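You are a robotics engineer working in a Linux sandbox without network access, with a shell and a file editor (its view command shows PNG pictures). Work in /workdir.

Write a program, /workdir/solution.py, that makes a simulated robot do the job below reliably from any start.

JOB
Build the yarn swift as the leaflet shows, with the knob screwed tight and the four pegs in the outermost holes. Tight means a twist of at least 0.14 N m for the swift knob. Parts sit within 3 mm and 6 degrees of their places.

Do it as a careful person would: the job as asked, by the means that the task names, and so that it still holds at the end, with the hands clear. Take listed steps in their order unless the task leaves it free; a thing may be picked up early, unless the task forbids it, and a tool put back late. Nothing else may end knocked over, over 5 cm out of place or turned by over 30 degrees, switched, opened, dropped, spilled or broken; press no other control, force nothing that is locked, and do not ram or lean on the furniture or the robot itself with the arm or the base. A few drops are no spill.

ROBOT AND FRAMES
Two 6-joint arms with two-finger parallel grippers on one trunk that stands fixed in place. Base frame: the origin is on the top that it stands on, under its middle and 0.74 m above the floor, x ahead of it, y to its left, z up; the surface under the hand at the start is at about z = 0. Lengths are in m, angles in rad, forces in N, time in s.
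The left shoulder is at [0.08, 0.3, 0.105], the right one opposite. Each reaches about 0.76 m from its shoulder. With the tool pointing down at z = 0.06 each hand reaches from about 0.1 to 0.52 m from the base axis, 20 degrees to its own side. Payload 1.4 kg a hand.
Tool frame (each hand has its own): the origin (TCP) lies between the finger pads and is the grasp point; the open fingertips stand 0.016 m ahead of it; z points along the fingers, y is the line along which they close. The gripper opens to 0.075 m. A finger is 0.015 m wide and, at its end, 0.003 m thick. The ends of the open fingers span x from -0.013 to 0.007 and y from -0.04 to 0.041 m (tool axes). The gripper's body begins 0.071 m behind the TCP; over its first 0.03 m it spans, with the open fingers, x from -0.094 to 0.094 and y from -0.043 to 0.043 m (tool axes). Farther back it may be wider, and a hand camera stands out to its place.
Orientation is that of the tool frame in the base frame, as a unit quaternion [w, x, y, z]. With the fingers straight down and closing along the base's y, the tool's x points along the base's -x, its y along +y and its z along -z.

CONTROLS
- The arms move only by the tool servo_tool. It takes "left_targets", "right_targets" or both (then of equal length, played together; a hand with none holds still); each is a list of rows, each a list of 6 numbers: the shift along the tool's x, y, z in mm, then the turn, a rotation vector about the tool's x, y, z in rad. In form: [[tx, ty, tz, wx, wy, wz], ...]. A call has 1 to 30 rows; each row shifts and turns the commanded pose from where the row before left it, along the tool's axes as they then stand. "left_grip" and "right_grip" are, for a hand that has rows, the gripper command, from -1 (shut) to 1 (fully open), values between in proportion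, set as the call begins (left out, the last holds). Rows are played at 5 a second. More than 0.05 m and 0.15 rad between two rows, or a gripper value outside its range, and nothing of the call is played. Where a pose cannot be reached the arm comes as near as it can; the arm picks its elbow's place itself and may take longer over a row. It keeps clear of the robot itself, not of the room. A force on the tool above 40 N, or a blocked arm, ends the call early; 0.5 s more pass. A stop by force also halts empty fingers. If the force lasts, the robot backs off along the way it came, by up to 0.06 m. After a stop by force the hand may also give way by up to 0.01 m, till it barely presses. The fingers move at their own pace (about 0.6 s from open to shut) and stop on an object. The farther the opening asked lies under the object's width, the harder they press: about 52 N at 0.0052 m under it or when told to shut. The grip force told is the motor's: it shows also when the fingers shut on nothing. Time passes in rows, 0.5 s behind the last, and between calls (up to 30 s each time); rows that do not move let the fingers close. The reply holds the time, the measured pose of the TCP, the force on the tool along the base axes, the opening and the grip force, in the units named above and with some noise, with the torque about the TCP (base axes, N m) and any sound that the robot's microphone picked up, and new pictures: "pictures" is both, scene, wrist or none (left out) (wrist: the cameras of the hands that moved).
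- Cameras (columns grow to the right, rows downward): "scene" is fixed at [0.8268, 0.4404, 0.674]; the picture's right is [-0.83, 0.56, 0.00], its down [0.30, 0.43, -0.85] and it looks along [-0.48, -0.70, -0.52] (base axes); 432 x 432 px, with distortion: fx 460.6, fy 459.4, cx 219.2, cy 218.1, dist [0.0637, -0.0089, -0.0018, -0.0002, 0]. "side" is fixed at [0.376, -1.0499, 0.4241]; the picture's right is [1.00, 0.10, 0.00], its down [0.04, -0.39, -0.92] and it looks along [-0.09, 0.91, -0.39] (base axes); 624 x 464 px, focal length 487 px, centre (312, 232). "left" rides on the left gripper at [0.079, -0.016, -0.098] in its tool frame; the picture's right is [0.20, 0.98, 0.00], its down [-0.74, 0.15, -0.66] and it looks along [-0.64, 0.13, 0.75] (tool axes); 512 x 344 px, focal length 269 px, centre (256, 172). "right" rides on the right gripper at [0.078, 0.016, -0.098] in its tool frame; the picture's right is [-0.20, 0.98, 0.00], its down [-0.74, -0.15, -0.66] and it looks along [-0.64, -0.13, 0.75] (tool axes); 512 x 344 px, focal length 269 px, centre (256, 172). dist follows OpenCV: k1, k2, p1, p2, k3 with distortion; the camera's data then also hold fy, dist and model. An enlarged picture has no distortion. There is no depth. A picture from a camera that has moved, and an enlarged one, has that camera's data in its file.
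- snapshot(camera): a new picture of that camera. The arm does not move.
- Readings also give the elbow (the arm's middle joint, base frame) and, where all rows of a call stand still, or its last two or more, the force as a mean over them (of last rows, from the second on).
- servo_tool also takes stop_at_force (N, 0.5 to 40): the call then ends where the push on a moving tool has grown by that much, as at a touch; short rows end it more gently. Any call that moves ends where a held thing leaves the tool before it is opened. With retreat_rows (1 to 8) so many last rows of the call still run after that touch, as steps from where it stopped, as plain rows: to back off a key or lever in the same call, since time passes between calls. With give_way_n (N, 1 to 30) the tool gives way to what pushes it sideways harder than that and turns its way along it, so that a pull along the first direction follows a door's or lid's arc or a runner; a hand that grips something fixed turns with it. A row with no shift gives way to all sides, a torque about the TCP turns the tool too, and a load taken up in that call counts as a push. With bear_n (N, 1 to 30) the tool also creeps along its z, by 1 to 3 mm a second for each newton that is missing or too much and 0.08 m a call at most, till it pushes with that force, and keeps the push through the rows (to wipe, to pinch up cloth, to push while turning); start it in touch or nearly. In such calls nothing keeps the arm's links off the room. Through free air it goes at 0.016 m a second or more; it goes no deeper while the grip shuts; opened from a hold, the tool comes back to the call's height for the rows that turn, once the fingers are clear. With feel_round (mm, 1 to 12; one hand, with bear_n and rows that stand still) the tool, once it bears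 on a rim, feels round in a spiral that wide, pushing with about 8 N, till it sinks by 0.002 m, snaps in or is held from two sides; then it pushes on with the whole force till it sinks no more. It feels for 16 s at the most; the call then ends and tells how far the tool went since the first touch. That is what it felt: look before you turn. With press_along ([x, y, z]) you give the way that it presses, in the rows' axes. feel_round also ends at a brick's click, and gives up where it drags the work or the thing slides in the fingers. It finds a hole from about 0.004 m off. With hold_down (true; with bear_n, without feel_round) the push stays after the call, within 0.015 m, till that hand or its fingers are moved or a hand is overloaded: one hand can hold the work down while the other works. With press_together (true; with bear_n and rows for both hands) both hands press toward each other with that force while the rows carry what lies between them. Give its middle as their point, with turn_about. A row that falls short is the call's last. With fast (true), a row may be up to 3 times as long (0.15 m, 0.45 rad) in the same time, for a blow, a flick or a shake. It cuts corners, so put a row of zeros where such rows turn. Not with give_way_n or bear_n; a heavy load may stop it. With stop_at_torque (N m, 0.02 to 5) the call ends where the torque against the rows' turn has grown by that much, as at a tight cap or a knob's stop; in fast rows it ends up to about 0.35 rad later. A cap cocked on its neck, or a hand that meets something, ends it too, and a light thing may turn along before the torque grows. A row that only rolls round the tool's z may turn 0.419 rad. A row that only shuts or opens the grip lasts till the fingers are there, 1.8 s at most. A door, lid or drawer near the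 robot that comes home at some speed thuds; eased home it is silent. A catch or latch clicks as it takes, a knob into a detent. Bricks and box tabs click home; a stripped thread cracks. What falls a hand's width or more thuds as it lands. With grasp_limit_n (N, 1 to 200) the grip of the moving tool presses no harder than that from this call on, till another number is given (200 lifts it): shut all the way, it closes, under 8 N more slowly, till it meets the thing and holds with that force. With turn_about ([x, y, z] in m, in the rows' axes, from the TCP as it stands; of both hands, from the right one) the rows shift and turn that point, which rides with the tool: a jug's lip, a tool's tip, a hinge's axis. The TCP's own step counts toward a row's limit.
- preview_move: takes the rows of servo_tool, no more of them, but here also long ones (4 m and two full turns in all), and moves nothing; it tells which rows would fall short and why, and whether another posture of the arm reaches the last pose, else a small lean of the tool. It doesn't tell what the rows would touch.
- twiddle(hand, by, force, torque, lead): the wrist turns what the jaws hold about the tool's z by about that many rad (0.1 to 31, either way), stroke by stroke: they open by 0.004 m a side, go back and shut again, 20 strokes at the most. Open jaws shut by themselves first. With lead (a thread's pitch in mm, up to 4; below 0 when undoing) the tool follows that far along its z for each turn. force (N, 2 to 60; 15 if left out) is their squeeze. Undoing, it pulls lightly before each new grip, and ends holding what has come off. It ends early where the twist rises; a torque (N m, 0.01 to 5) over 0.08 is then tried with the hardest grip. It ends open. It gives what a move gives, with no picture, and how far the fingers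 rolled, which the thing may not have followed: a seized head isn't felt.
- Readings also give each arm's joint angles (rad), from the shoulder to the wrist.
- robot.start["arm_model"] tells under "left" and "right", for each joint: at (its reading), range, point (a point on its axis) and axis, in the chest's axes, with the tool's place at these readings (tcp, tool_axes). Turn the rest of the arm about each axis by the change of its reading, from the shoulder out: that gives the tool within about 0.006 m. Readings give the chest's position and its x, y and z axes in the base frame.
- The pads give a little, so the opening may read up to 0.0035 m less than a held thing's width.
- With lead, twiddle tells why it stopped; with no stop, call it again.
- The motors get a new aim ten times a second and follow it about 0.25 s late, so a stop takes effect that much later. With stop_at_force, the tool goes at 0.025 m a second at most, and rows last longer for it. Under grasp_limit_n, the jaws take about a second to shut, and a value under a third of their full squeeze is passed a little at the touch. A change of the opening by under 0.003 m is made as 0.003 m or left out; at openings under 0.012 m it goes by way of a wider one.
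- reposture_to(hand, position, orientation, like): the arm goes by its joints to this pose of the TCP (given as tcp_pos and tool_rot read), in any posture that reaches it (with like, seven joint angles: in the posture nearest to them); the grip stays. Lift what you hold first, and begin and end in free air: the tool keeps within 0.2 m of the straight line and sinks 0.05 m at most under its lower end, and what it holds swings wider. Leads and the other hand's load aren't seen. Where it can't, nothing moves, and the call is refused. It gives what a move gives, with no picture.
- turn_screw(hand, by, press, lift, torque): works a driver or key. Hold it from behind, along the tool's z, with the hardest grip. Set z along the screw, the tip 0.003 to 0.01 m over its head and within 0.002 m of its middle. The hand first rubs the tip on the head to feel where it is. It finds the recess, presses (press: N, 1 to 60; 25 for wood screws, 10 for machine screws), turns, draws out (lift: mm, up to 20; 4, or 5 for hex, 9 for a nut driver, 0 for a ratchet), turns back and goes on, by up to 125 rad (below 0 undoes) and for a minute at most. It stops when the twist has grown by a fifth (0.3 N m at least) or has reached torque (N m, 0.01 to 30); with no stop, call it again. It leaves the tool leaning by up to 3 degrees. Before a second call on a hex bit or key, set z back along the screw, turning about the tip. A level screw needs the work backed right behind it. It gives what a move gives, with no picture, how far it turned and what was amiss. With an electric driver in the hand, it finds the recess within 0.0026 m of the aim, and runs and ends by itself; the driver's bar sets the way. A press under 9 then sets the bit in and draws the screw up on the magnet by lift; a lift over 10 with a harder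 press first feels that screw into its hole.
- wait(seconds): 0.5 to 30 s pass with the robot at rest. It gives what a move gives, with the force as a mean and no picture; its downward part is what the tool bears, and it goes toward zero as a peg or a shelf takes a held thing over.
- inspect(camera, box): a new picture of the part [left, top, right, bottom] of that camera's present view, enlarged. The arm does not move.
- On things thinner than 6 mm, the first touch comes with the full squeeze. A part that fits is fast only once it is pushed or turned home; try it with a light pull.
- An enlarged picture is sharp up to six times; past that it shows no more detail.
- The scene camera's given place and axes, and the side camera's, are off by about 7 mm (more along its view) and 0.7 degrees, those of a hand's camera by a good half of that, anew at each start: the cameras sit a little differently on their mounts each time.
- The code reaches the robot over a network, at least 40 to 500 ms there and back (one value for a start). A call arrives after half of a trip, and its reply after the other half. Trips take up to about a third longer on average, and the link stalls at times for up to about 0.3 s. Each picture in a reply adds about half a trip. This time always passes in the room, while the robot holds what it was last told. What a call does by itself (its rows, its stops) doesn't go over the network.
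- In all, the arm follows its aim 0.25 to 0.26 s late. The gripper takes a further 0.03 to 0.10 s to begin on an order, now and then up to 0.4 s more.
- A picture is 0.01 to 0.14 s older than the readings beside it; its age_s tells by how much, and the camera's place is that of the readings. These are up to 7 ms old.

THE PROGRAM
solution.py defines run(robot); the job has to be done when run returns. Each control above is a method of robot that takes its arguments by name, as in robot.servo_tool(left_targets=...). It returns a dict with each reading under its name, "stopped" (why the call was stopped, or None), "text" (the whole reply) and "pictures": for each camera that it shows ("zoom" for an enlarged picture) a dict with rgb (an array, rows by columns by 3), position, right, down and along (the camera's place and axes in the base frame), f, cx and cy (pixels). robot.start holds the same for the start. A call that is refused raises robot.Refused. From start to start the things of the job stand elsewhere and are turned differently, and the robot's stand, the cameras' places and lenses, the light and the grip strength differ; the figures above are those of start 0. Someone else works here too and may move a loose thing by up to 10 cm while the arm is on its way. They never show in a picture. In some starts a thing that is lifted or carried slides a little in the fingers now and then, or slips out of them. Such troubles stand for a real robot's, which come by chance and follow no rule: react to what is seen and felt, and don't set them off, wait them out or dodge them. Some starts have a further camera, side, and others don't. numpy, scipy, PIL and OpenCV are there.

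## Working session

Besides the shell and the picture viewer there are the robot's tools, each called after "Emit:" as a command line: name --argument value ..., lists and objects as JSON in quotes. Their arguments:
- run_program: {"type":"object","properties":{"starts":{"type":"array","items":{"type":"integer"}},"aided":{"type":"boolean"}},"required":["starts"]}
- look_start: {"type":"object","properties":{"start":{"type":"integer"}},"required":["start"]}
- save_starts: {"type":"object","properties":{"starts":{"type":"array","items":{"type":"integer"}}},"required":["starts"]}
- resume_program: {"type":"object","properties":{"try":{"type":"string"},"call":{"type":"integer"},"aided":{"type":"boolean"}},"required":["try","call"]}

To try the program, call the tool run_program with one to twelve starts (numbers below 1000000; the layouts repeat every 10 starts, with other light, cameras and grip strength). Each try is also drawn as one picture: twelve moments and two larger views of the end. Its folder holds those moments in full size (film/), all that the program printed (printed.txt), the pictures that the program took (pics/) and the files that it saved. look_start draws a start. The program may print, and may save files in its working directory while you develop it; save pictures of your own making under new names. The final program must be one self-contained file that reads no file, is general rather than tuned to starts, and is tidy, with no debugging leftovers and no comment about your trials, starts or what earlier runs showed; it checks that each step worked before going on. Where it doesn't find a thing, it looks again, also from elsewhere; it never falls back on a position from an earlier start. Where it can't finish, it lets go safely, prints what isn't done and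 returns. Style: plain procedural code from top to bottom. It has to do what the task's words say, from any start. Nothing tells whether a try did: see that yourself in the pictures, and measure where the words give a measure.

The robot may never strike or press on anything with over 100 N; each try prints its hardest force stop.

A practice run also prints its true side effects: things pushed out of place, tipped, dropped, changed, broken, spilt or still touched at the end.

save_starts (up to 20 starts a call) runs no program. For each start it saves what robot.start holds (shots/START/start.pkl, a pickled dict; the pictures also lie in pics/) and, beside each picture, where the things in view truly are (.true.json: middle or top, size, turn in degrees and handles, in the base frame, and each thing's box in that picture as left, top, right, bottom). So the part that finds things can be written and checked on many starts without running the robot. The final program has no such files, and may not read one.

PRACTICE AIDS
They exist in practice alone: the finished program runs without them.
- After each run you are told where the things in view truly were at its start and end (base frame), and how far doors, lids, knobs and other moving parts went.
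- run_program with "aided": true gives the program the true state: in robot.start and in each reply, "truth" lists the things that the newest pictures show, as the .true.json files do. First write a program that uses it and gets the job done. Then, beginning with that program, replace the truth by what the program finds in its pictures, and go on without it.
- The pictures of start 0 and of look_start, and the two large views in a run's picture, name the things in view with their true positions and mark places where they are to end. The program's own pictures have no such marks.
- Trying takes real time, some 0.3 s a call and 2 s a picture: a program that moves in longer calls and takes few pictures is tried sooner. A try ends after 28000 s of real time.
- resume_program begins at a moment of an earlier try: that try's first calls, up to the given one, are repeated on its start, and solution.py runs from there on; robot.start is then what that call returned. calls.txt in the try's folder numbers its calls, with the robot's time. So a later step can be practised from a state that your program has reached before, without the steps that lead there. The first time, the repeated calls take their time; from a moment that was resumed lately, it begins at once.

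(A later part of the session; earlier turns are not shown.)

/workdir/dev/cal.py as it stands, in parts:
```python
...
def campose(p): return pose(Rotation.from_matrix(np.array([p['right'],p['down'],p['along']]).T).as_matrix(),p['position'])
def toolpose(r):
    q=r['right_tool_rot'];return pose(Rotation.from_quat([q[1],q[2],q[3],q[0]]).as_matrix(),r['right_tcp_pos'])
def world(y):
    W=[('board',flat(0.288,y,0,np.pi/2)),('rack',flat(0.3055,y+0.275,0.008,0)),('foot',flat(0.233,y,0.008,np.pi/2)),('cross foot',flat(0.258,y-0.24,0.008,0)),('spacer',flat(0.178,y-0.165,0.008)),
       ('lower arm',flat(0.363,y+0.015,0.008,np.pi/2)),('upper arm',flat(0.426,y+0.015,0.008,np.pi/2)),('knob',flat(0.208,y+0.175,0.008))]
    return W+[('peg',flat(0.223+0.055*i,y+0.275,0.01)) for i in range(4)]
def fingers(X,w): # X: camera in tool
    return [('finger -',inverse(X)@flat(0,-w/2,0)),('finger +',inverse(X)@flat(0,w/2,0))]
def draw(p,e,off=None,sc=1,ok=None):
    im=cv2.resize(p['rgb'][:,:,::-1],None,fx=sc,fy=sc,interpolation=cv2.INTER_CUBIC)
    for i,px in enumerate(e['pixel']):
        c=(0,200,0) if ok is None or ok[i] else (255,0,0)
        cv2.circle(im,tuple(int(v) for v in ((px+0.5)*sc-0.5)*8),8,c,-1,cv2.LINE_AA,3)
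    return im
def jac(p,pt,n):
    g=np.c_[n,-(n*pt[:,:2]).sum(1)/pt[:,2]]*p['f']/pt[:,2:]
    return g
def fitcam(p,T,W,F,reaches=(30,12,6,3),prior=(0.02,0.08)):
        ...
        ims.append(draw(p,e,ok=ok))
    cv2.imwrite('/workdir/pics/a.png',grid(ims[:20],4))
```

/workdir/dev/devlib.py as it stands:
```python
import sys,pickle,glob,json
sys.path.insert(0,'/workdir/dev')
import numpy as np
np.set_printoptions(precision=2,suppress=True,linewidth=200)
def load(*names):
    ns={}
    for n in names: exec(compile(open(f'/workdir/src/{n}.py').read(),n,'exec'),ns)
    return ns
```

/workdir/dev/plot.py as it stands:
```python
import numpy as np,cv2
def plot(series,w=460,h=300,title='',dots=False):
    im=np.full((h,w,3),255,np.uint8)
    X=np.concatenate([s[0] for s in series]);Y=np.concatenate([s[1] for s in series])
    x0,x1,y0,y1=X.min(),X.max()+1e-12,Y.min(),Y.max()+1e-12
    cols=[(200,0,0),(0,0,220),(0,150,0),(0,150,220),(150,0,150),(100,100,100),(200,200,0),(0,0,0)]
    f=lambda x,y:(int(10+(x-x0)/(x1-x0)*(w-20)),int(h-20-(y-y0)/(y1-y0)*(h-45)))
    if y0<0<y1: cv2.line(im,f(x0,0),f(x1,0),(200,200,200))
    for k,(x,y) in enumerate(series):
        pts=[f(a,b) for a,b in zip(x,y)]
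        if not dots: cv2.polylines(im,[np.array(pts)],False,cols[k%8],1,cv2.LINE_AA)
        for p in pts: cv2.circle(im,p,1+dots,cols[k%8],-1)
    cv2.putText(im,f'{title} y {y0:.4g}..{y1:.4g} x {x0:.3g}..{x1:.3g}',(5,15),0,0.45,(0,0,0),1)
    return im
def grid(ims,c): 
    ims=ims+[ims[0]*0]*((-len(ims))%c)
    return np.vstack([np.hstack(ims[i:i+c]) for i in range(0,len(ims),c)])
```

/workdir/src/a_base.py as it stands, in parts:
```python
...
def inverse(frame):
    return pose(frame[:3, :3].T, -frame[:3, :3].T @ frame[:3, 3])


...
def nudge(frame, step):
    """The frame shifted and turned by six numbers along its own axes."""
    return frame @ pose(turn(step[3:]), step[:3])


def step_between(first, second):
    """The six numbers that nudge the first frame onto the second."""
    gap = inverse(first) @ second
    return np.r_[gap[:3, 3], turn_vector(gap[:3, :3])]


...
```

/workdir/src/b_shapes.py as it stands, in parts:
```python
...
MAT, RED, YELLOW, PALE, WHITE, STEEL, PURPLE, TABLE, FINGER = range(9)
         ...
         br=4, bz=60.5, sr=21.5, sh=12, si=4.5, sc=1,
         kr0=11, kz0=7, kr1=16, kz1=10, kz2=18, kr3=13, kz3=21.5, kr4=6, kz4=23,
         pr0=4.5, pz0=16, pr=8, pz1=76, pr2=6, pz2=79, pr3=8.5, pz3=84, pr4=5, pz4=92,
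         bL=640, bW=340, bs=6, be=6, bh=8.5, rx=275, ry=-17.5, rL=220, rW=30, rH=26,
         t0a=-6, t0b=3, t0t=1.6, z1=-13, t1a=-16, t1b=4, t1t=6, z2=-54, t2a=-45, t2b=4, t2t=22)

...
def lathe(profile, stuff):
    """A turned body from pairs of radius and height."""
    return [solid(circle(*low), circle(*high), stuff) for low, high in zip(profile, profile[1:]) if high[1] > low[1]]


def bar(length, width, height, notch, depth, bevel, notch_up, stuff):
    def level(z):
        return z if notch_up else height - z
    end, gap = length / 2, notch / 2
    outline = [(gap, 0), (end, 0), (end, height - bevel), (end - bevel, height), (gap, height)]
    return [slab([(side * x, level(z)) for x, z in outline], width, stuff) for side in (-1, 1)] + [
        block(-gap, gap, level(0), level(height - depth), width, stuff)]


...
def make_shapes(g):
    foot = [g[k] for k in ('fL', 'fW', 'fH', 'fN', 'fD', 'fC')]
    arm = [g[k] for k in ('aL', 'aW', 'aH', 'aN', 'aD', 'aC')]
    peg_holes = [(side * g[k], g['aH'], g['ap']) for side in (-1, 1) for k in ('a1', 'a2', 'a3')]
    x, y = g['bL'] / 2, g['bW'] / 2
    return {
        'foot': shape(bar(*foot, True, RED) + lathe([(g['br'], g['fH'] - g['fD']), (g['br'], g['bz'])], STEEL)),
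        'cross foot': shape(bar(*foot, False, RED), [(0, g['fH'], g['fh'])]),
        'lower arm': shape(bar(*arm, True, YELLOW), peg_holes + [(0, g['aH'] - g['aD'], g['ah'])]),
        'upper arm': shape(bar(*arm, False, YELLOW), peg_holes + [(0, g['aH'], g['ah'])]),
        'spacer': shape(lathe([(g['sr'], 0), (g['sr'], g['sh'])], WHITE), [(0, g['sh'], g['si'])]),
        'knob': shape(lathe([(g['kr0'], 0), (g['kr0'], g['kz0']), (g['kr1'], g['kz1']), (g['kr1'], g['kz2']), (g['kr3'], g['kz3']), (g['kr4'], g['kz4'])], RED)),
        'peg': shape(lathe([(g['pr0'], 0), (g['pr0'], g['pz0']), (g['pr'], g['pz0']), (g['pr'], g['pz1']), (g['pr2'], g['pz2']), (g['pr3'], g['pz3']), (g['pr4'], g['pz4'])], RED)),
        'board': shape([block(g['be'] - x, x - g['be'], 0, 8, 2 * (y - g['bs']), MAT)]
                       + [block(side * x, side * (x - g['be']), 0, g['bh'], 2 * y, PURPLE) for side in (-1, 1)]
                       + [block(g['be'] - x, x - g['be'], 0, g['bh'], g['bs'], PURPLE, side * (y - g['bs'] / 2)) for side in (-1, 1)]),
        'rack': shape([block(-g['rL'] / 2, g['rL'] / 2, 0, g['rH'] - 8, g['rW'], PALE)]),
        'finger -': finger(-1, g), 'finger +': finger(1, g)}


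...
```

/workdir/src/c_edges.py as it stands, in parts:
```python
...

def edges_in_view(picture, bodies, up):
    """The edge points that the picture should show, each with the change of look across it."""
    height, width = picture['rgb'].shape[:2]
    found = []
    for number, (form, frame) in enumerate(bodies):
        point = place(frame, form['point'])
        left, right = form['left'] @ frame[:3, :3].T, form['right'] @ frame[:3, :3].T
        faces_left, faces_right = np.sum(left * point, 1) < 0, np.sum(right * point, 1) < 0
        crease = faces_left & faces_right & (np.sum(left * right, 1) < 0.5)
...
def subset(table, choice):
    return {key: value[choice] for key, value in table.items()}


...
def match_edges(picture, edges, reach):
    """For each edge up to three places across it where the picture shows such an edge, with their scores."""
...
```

View /workdir/pics/m.png

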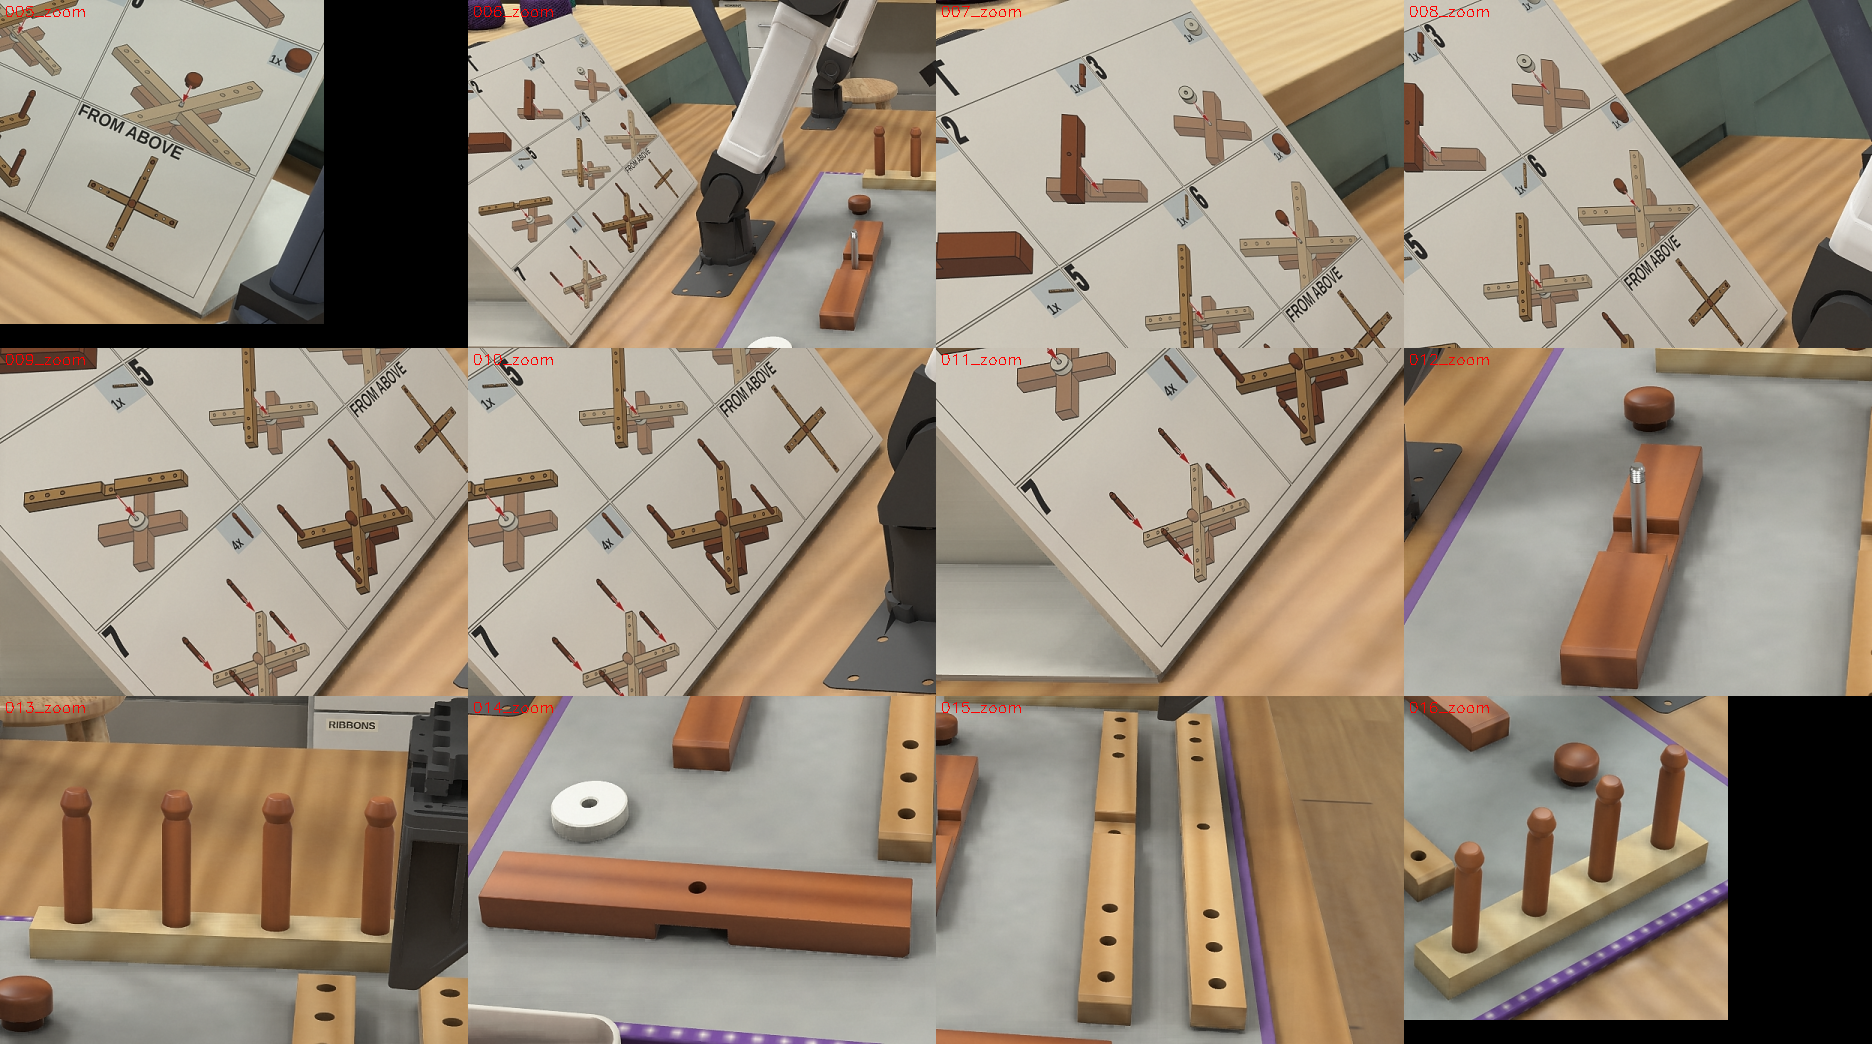

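```bash
cd /workdir && python - <<'E'
import re
s=open('src/b_shapes.py').read()
s=s.replace("t0a=-6, t0b=3, t0t=1.6, z1=-13, t1a=-16, t1b=4, t1t=6, z2=-54, t2a=-45, t2b=4, t2t=22)","t0a=-5.1, t0b=6.1, t0t=2.9, z1=-9, t1a=-25, t1b=6.8, t1t=6.4, z2=-53, t2a=-45, t2b=8, t2t=23)")
s=s.replace("lathe([(g['sr'], 0), (g['sr'], g['sh'])], WHITE)","lathe([(g['sr'], 0), (g['sr'], g['sh'] - g['sc']), (g['sr'] - g['sc'], g['sh'])], WHITE)")
s=s.replace("fC=2,","fC=2, fE=2,").replace("aC=2,","aC=2, aE=2,")
s=s.replace("def bar(length, width, height, notch, depth, bevel, notch_up, stuff):","def bar(length, width, height, notch, depth, bevel, run, notch_up, stuff):").replace("(end - bevel, height), (gap","(end - run, height), (gap")
s=s.replace("'fD', 'fC')","'fD', 'fC', 'fE')").replace("'aD', 'aC')","'aD', 'aC', 'aE')")
s=s.replace("(g['kr1'], g['kz1'])","(g['kr1'], g['kz1'])").replace("kr0=11, kz0=7, kr1=16, kz1=10, kz2=18, kr3=13, kz3=21.5, kr4=6, kz4=23","kr0=11, kz0=5, kr1=16, kz1=7, kz2=18, kr3=13, kz3=21.5, kr4=6, kz4=23")
s=s.replace("pz1=76, pr2=6, pz2=79, pr3=8.5, pz3=84, pr4=5, pz4=92","pz1=75, pr2=6, pz2=79, pr3=8.5, pz3=85, pr4=5, pz4=92").replace("rH=26","rH=24").replace("rL=220","rL=205")
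open('src/b_shapes.py','w').write(s)
E
cat > dev/ba.py <<'E'
from cal import *
import os
offm=pickle.load(open('dev/off.pkl','rb'))
views=[];Ws={}
for s in (0,3,8,14,17):
    st,log,_=pickle.load(open(f'runs/006_start{s}/log.pkl','rb'))
    y=[t for t in st['truth'] if t['name']=='swift foot'][0]['centre'][1];Ws[s]=world(y)
    for r in [st]+log:
        if 'right' in r['pictures']:
            p=r['pictures']['right'];C=campose(p);X=inverse(nudge(np.eye(4),offm[s]))@inverse(toolpose(r))@C
            F=fingers(X,r['right_width']);T,e,res,ok=fitcam(p,C,Ws[s],F)
            views.append(dict(s=s,T=T,F=F,pics=[p],good=ok.mean()>0.6))
        elif 'zoom' in r['pictures']: views[-1]['pics'].append(r['pictures']['zoom'])
def rd(n):
    j=json.load(open(f'runs/003_start0/pics/{n}.json'));j['rgb']=cv2.imread(f'runs/003_start0/pics/{n}.png')[:,:,::-1].copy();return j
print(json.load(open('runs/003_start0/pics/012_zoom.json')))
pickle.dump((views,Ws),open('dev/views.pkl','wb'));print(len(views),sum(v['good'] for v in views))
E
python dev/ba.py
```

```text
{'position': [0.376, -1.0499, 0.4241], 'right': [0.9952, 0.0983, 0.0], 'down': [0.0387, -0.3917, -0.9193], 'along': [-0.0903, 0.9148, -0.3936], 'f': 2054.3, 'cx': 480.7, 'cy': 29.5, 'age_s': 0.037}
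140 139
```

```bash
cd /workdir && cat > dev/ba2.py <<'E'
from cal import *
import scipy.sparse as sp, scipy.sparse.linalg as sl
views,Ws=pickle.load(open('dev/views.pkl','rb'));views=[v for v in views if v['good']]
def rd(n):
    j=json.load(open(f'runs/003_start0/pics/{n}.json'));j['rgb']=cv2.imread(f'runs/003_start0/pics/{n}.png')[:,:,::-1].copy();return j
src=open('src/c_edges.py').read().replace('< 0.6)','< 1.6)');exec(src,NS);edges_in_view=NS['edges_in_view']
import cal;cal.edges_in_view=edges_in_view
ps=[rd(f'0{k}_zoom') for k in (12,13,14,15)];T=campose(ps[0])
T,e,r,ok=fitcam(rd('006_zoom'),T,Ws[0],[]);T,e,r,ok=fitcam(ps[2],T,Ws[0],[]);print(ok.mean())
views.append(dict(s=0,T=T,F=[],pics=ps,k=10))
keys='fL fW fH fN fD fC fE fh aL aW aH aN aD aC aE ah ap a1 a2 a3 sr sh si sc kr0 kz0 kr1 kz1 kz2 kr3 kz3 kr4 kz4 pr pz1 pr2 pz2 pr3 pz3 pr4 pz4 pz0 bL bW bs be bh rL rW rH'.split()
fixed='fH aH sh kz4 bL bW'.split()
g=dict(G);S0=list(Ws);W0={s:list(w) for s,w in Ws.items()};nk=len(keys);nb=len(Ws[0]);n=nk+len(S0)*nb*6+6*len(views)
for it,reach in enumerate([6,5,4,3,3,3,3,3]):
    S=make_shapes(g);Sd=[]
    for k in keys:
        D=make_shapes({**g,k:g[k]+1e-5});Sd.append({m:(D[m]['point']-S[m]['point'])/1e-5 if len(D[m]['point'])==len(S[m]['point']) else (S[m]['point']-make_shapes({**g,k:g[k]-1e-5})[m]['point'])/1e-5 for m in S})
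    Sd={m:np.stack([d[m] for d in Sd],1) for m in S}
    H=np.zeros((n,n));b=np.zeros(n);rs=[]
    for vi,v in enumerate(views):
        W=Ws[v['s']];T=v['T'];B=[(S[m],inverse(T)@P) for m,P in W]+[(S[m],P) for m,P in v['F']];v['e']=[]
        for p in v['pics']:
            e=edges_in_view(p,B,T[2,:3]);e=subset(e,(e['body']<len(W))&(e['stuff']!=FINGER).all(1))
            if p['f']<300: e=subset(e,e['pixel'][:,1]<285)
            if len(e['body'])<3: continue
            z=2 if p['f']>300 else 1
            o,sc=match_edges(p,e,reach*z);scale=reach*z/5
            ww=sc/(1+(o/scale)**2)**2;j=ww.argmax(1);ii=np.arange(len(j));r=o[ii,j];ww=ww[ii,j]/scale**2*np.minimum(e['length'],6)/6*v.get('k',1);rs.append(r[ww>0]);v['e'].append((p,e,(abs(r)<z)&(ww>0)))
            gg=jac(p,e['point'],e['across']);Jm=np.zeros((len(r),nk+nb*6+6));Jm[:,-6:]=np.c_[-gg,np.cross(gg,e['point'])]
            for bi,(m,P) in enumerate(W):
                k=e['body']==bi;gl=gg[k]@B[bi][1][:3,:3]
                Jm[k,nk+bi*6:nk+bi*6+6]=np.c_[gl,np.cross(e['local'][k],gl)];Jm[k,:nk]=np.einsum('ikc,ic->ik',Sd[m][e['index'][k]],gl)
            ix=np.r_[np.arange(nk),nk+S0.index(v['s'])*nb*6+np.arange(nb*6),nk+len(S0)*nb*6+vi*6+np.arange(6)]
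            H[np.ix_(ix,ix)]+=Jm.T@(Jm*ww[:,None]);b[ix]+=Jm.T@(ww*r)
    sg=[[1e-3 if k in fixed else 0.3 for k in keys]];cur=[np.zeros(nk)]
    for s in S0:
        for (m,P),(_,P0) in zip(Ws[s],W0[s]):
            sg.append({'rack':[.01,.01,1e-6,1e-6,1e-6,1e-4],'peg':[3e-4,3e-4,1e-6,.02,.02,1e-6],'spacer':[1e-4,1e-4,1e-6,1e-6,1e-6,1e-6],'knob':[1e-4,1e-4,1e-6,1e-6,1e-6,1e-6]}.get(m,[1e-4,1e-4,1e-6,1e-6,1e-6,1e-3]));cur.append(step_between(P0,P))
    for v in views: sg.append([.01]*3+[.03]*3);cur.append(np.zeros(6))
    pr=1/np.concatenate(sg)**2;d=np.linalg.solve(H+np.diag(pr),b-pr*np.concatenate(cur))
    for k,x in zip(keys,d): g[k]+=x
    dd=d[nk:].reshape(-1,6)
    for si,s in enumerate(S0): Ws[s]=[(m,nudge(P,dd[si*nb+i])) for i,(m,P) in enumerate(Ws[s])]
    for v,x in zip(views,dd[len(S0)*nb:]): v['T']=nudge(v['T'],x)
    print(np.median(abs(np.concatenate(rs))))
    if it>5: print({k:round(float(g[k]),2) for k in keys})
for s in S0[:2]:
    for (m,P),(_,P0) in zip(Ws[s],W0[s]): print(s,m,step_between(P0,P)*np.repeat([1000,1/DEG],3))
pickle.dump((g,views,Ws),open('dev/ba.pkl','wb'))
ims=[draw(p,e,ok=ok)[:344,:512] for v in views[:24] for p,e,ok in v['e'] if p['f']>300]+[draw(p,e,ok=ok)[60:404,60:572] for p,e,ok in views[-1]['e']]
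cv2.imwrite('pics/a.png',grid(ims,4))
E
time python dev/ba2.py
```

```text
0.5948795180722891
0.3379278035013815
0.20167760190444461
0.17550815333458702
0.16608126681249602
0.16069471592340623
0.1590741829465303
0.15809809492219262
{'fL': 219.82, 'fW': 35.74, 'fH': 20.0, 'fN': 37.28, 'fD': 10.09, 'fC': 2.9, 'fE': 2.94, 'fh': 4.55, 'aL': 399.73, 'aW': 29.83, 'aH': 17.99, 'aN': 31.41, 'aD': 9.26, 'aC': 3.1, 'aE': 2.85, 'ah': 4.52, 'ap': 4.92, 'a1': 180.03, 'a2': 145.04, 'a3': 110.02, 'sr': 22.09, 'sh': 12.0, 'si': 4.43, 'sc': 0.68, 'kr0': 10.92, 'kz0': 5.0, 'kr1': 15.91, 'kz1': 7.84, 'kz2': 17.58, 'kr3': 15.03, 'kz3': 19.95, 'kr4': 6.0, 'kz4': 23.0, 'pr': 7.85, 'pz1': 72.28, 'pr2': 6.47, 'pz2': 78.47, 'pr3': 8.73, 'pz3': 83.65, 'pr4': 6.07, 'pz4': 91.57, 'pz0': 16.12, 'bL': 640.0, 'bW': 340.0, 'bs': 7.83, 'be': 7.73, 'bh': 8.04, 'rL': 205.17, 'rW': 31.25, 'rH': 25.95}
0.1578427707825707
{'fL': 219.82, 'fW': 35.74, 'fH': 20.0, 'fN': 37.28, 'fD': 10.09, 'fC': 2.9, 'fE': 2.94, 'fh': 4.55, 'aL': 399.74, 'aW': 29.83, 'aH': 17.99, 'aN': 31.42, 'aD': 9.26, 'aC': 3.19, 'aE': 2.8, 'ah': 4.52, 'ap': 4.92, 'a1': 180.03, 'a2': 145.04, 'a3': 110.02, 'sr': 22.09, 'sh': 12.0, 'si': 4.45, 'sc': 0.68, 'kr0': 10.92, 'kz0': 5.0, 'kr1': 15.92, 'kz1': 7.86, 'kz2': 17.48, 'kr3': 15.07, 'kz3': 19.92, 'kr4': 6.0, 'kz4': 23.0, 'pr': 7.85, 'pz1': 72.05, 'pr2': 6.49, 'pz2': 78.52, 'pr3': 8.73, 'pz3': 83.63, 'pr4': 6.08, 'pz4': 91.56, 'pz0': 16.12, 'bL': 640.0, 'bW': 340.0, 'bs': 7.84, 'be': 7.73, 'bh': 8.04, 'rL': 205.19, 'rW': 31.47, 'rH': 25.95}
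0 board [ 0.13  0.01  0.   -0.    0.    0.01]
0 rack [ 4.87 -1.09  0.   -0.    0.    0.  ]
0 foot [ 0.12  0.04  0.   -0.    0.    0.01]
0 cross foot [ 0.04 -0.06 -0.    0.    0.    0.  ]
0 spacer [-0.09 -0.17 -0.   -0.   -0.   -0.  ]
0 lower arm [-0.04 -0.08  0.   -0.    0.    0.01]
0 upper arm [-0.11 -0.1  -0.   -0.   -0.    0.01]
0 knob [-0.08  0.12  0.    0.    0.   -0.  ]
0 peg [-0.02  0.06 -0.   -0.1  -0.05 -0.  ]
0 peg [-0.08  0.11  0.   -0.01  0.03  0.  ]
0 peg [ 0.04  0.04 -0.   -0.08 -0.04  0.  ]
0 peg [ 0.02 -0.02 -0.   -0.02  0.   -0.  ]
3 board [-0.02  0.03  0.    0.    0.   -0.01]
3 rack [ 4.97 -1.07 -0.    0.    0.   -0.  ]
3 foot [ 0.09 -0.04 -0.   -0.   -0.   -0.02]
3 cross foot [ 0.02 -0.05 -0.    0.    0.    0.01]
3 spacer [-0.08 -0.12  0.    0.    0.   -0.  ]
3 lower arm [ 0.02 -0.09 -0.   -0.   -0.    0.  ]
3 upper arm [-0.03 -0.01 -0.   -0.    0.    0.01]
3 knob [-0.04  0.04 -0.   -0.   -0.   -0.  ]
3 peg [-0.21  0.13 -0.   -0.27  0.33 -0.  ]
3 peg [ 0.02  0.19  0.   -0.09  0.12  0.  ]
3 peg [ 0.02  0.19  0.    0.03  0.11 -0.  ]
3 peg [ 0.11  0.09 -0.    0.19 -0.   -0.  ]
real	1m12.210s
user	1m37.960s
sys	0m0.294s
```

View /workdir/pics/a.png

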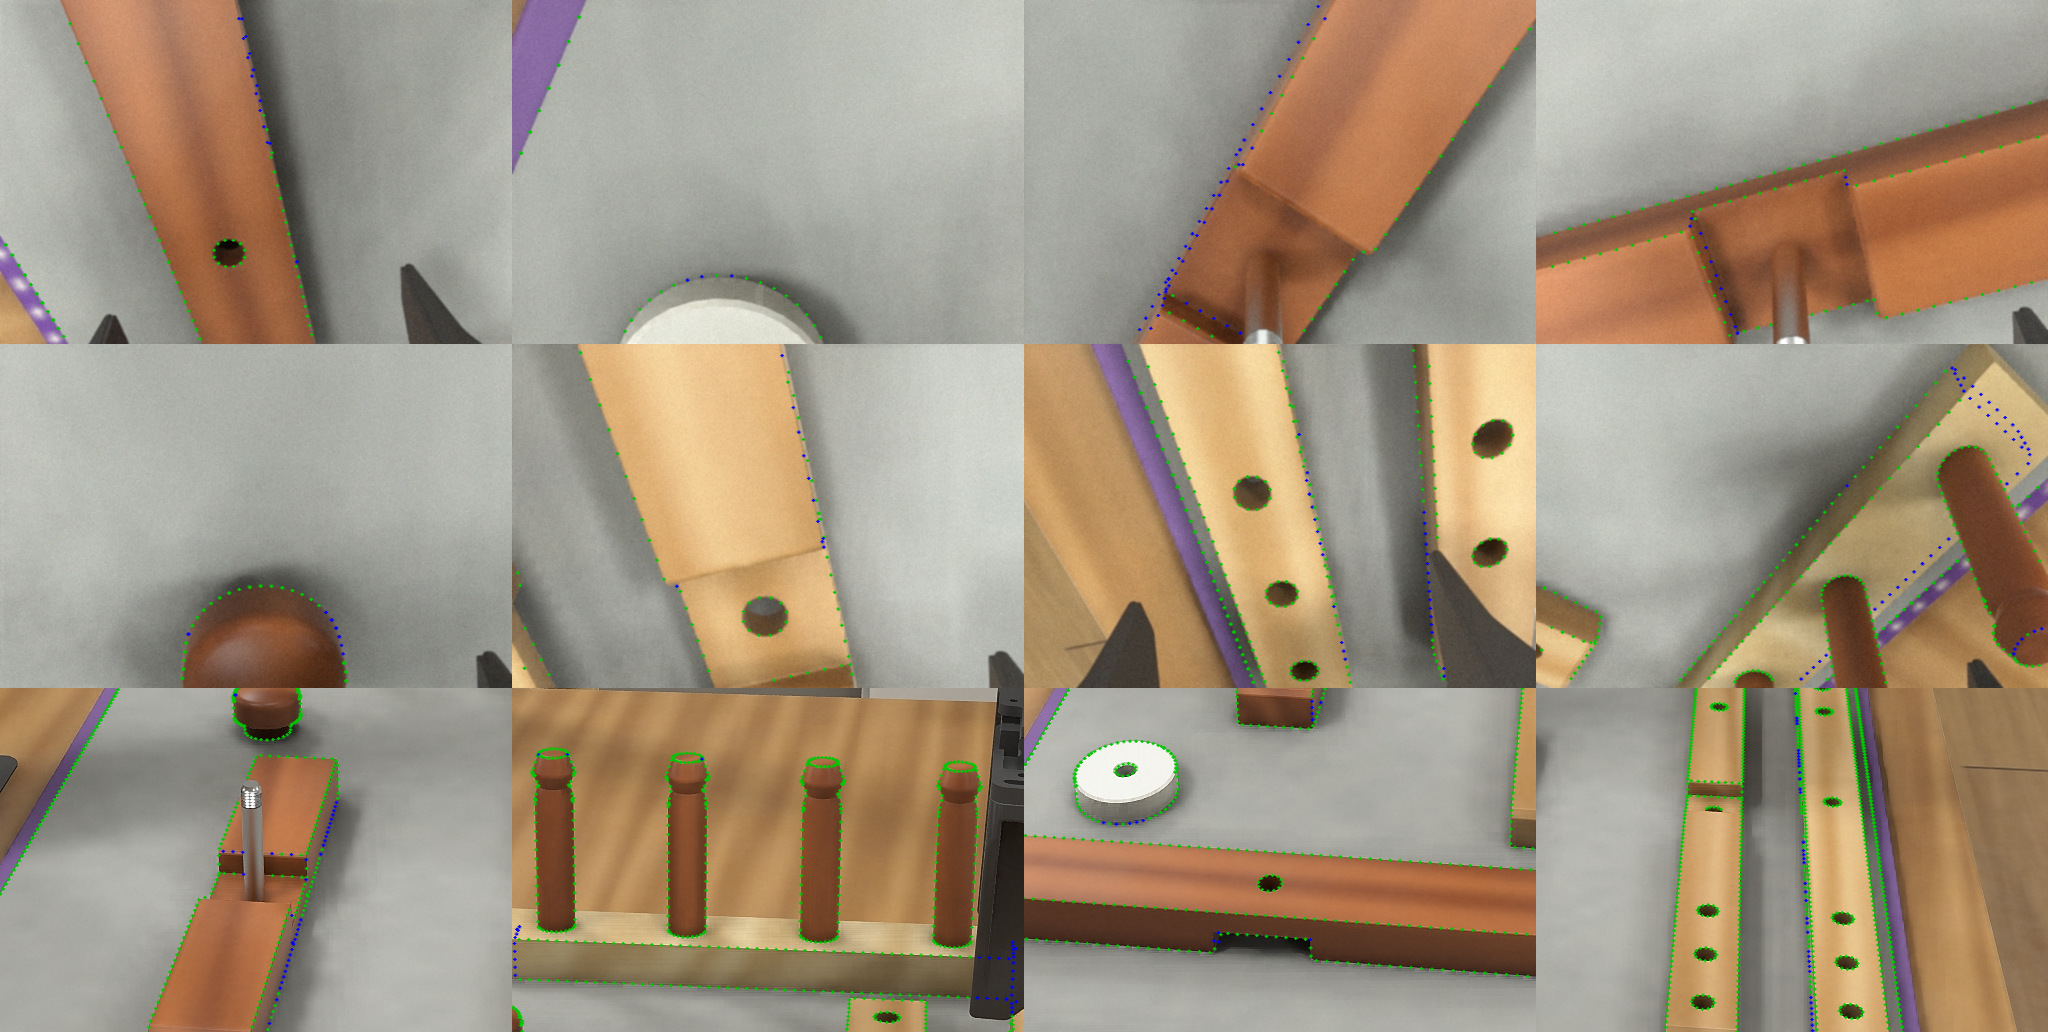

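```bash
cd /workdir && cat > dev/t4.py <<'E'
from devlib import *
from plot import *
ims=[]
D=[pickle.load(open(f'runs/006_start{s}/log.pkl','rb')) for s in (0,3,8)]
for j in range(6):
    ims.append(plot([(np.arange(len(d[2])),np.array([f[1][j]-f[2][j] for f in d[2]])) for d in D],w=620,title=f'j{j} cmd-q'))
cv2.imwrite('pics/a.png',grid(ims,3))
print(D[0][1][3]['text'])
E
python dev/t4.py
```

```text
clock: 8.3
left_tcp_pos: [0.397, 0.2942, 0.1154]
left_tool_rot: [-0.007, -0.003, 1.0, -0.005]
left_ft_force: [0.0, 0.2, -0.1]
left_mean force: [0.49, -0.19, 0.19]
left_torque: [0.0, -0.01, 0.0]
left_width: 0.075
left_grip_force: 0.0
left_joint angles: [0.01, 0.438, 0.0, 1.328, 1.388, 1.56, 0.016]
left_elbow: [0.192, 0.299, 0.3439]
right_tcp_pos: [0.2767, -0.2506, 0.1379]
right_tool_rot: [-0.001, -0.7, 0.714, 0.005]
right_ft_force: [-3.0, -1.9, -3.6]
right_mean force: [-3.2, -2.05, -2.12]
right_torque: [0.04, 0.0, -0.05]
right_width: 0.075
right_grip_force: 0.2
right_joint angles: [0.4, -0.127, 0.0, 1.894, 1.382, 1.564, -1.148]
right_elbow: [0.047, -0.305, 0.3668]
right joints allow a turn about the tool's z of: [3.491, -0.873]
chest position: [0.0, -0.0002, 0.105]
chest axes: [[1.0, 0.0, 0.0], [0.0, 1.0, 0.0], [0.0, 0.0, 1.0]]
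```

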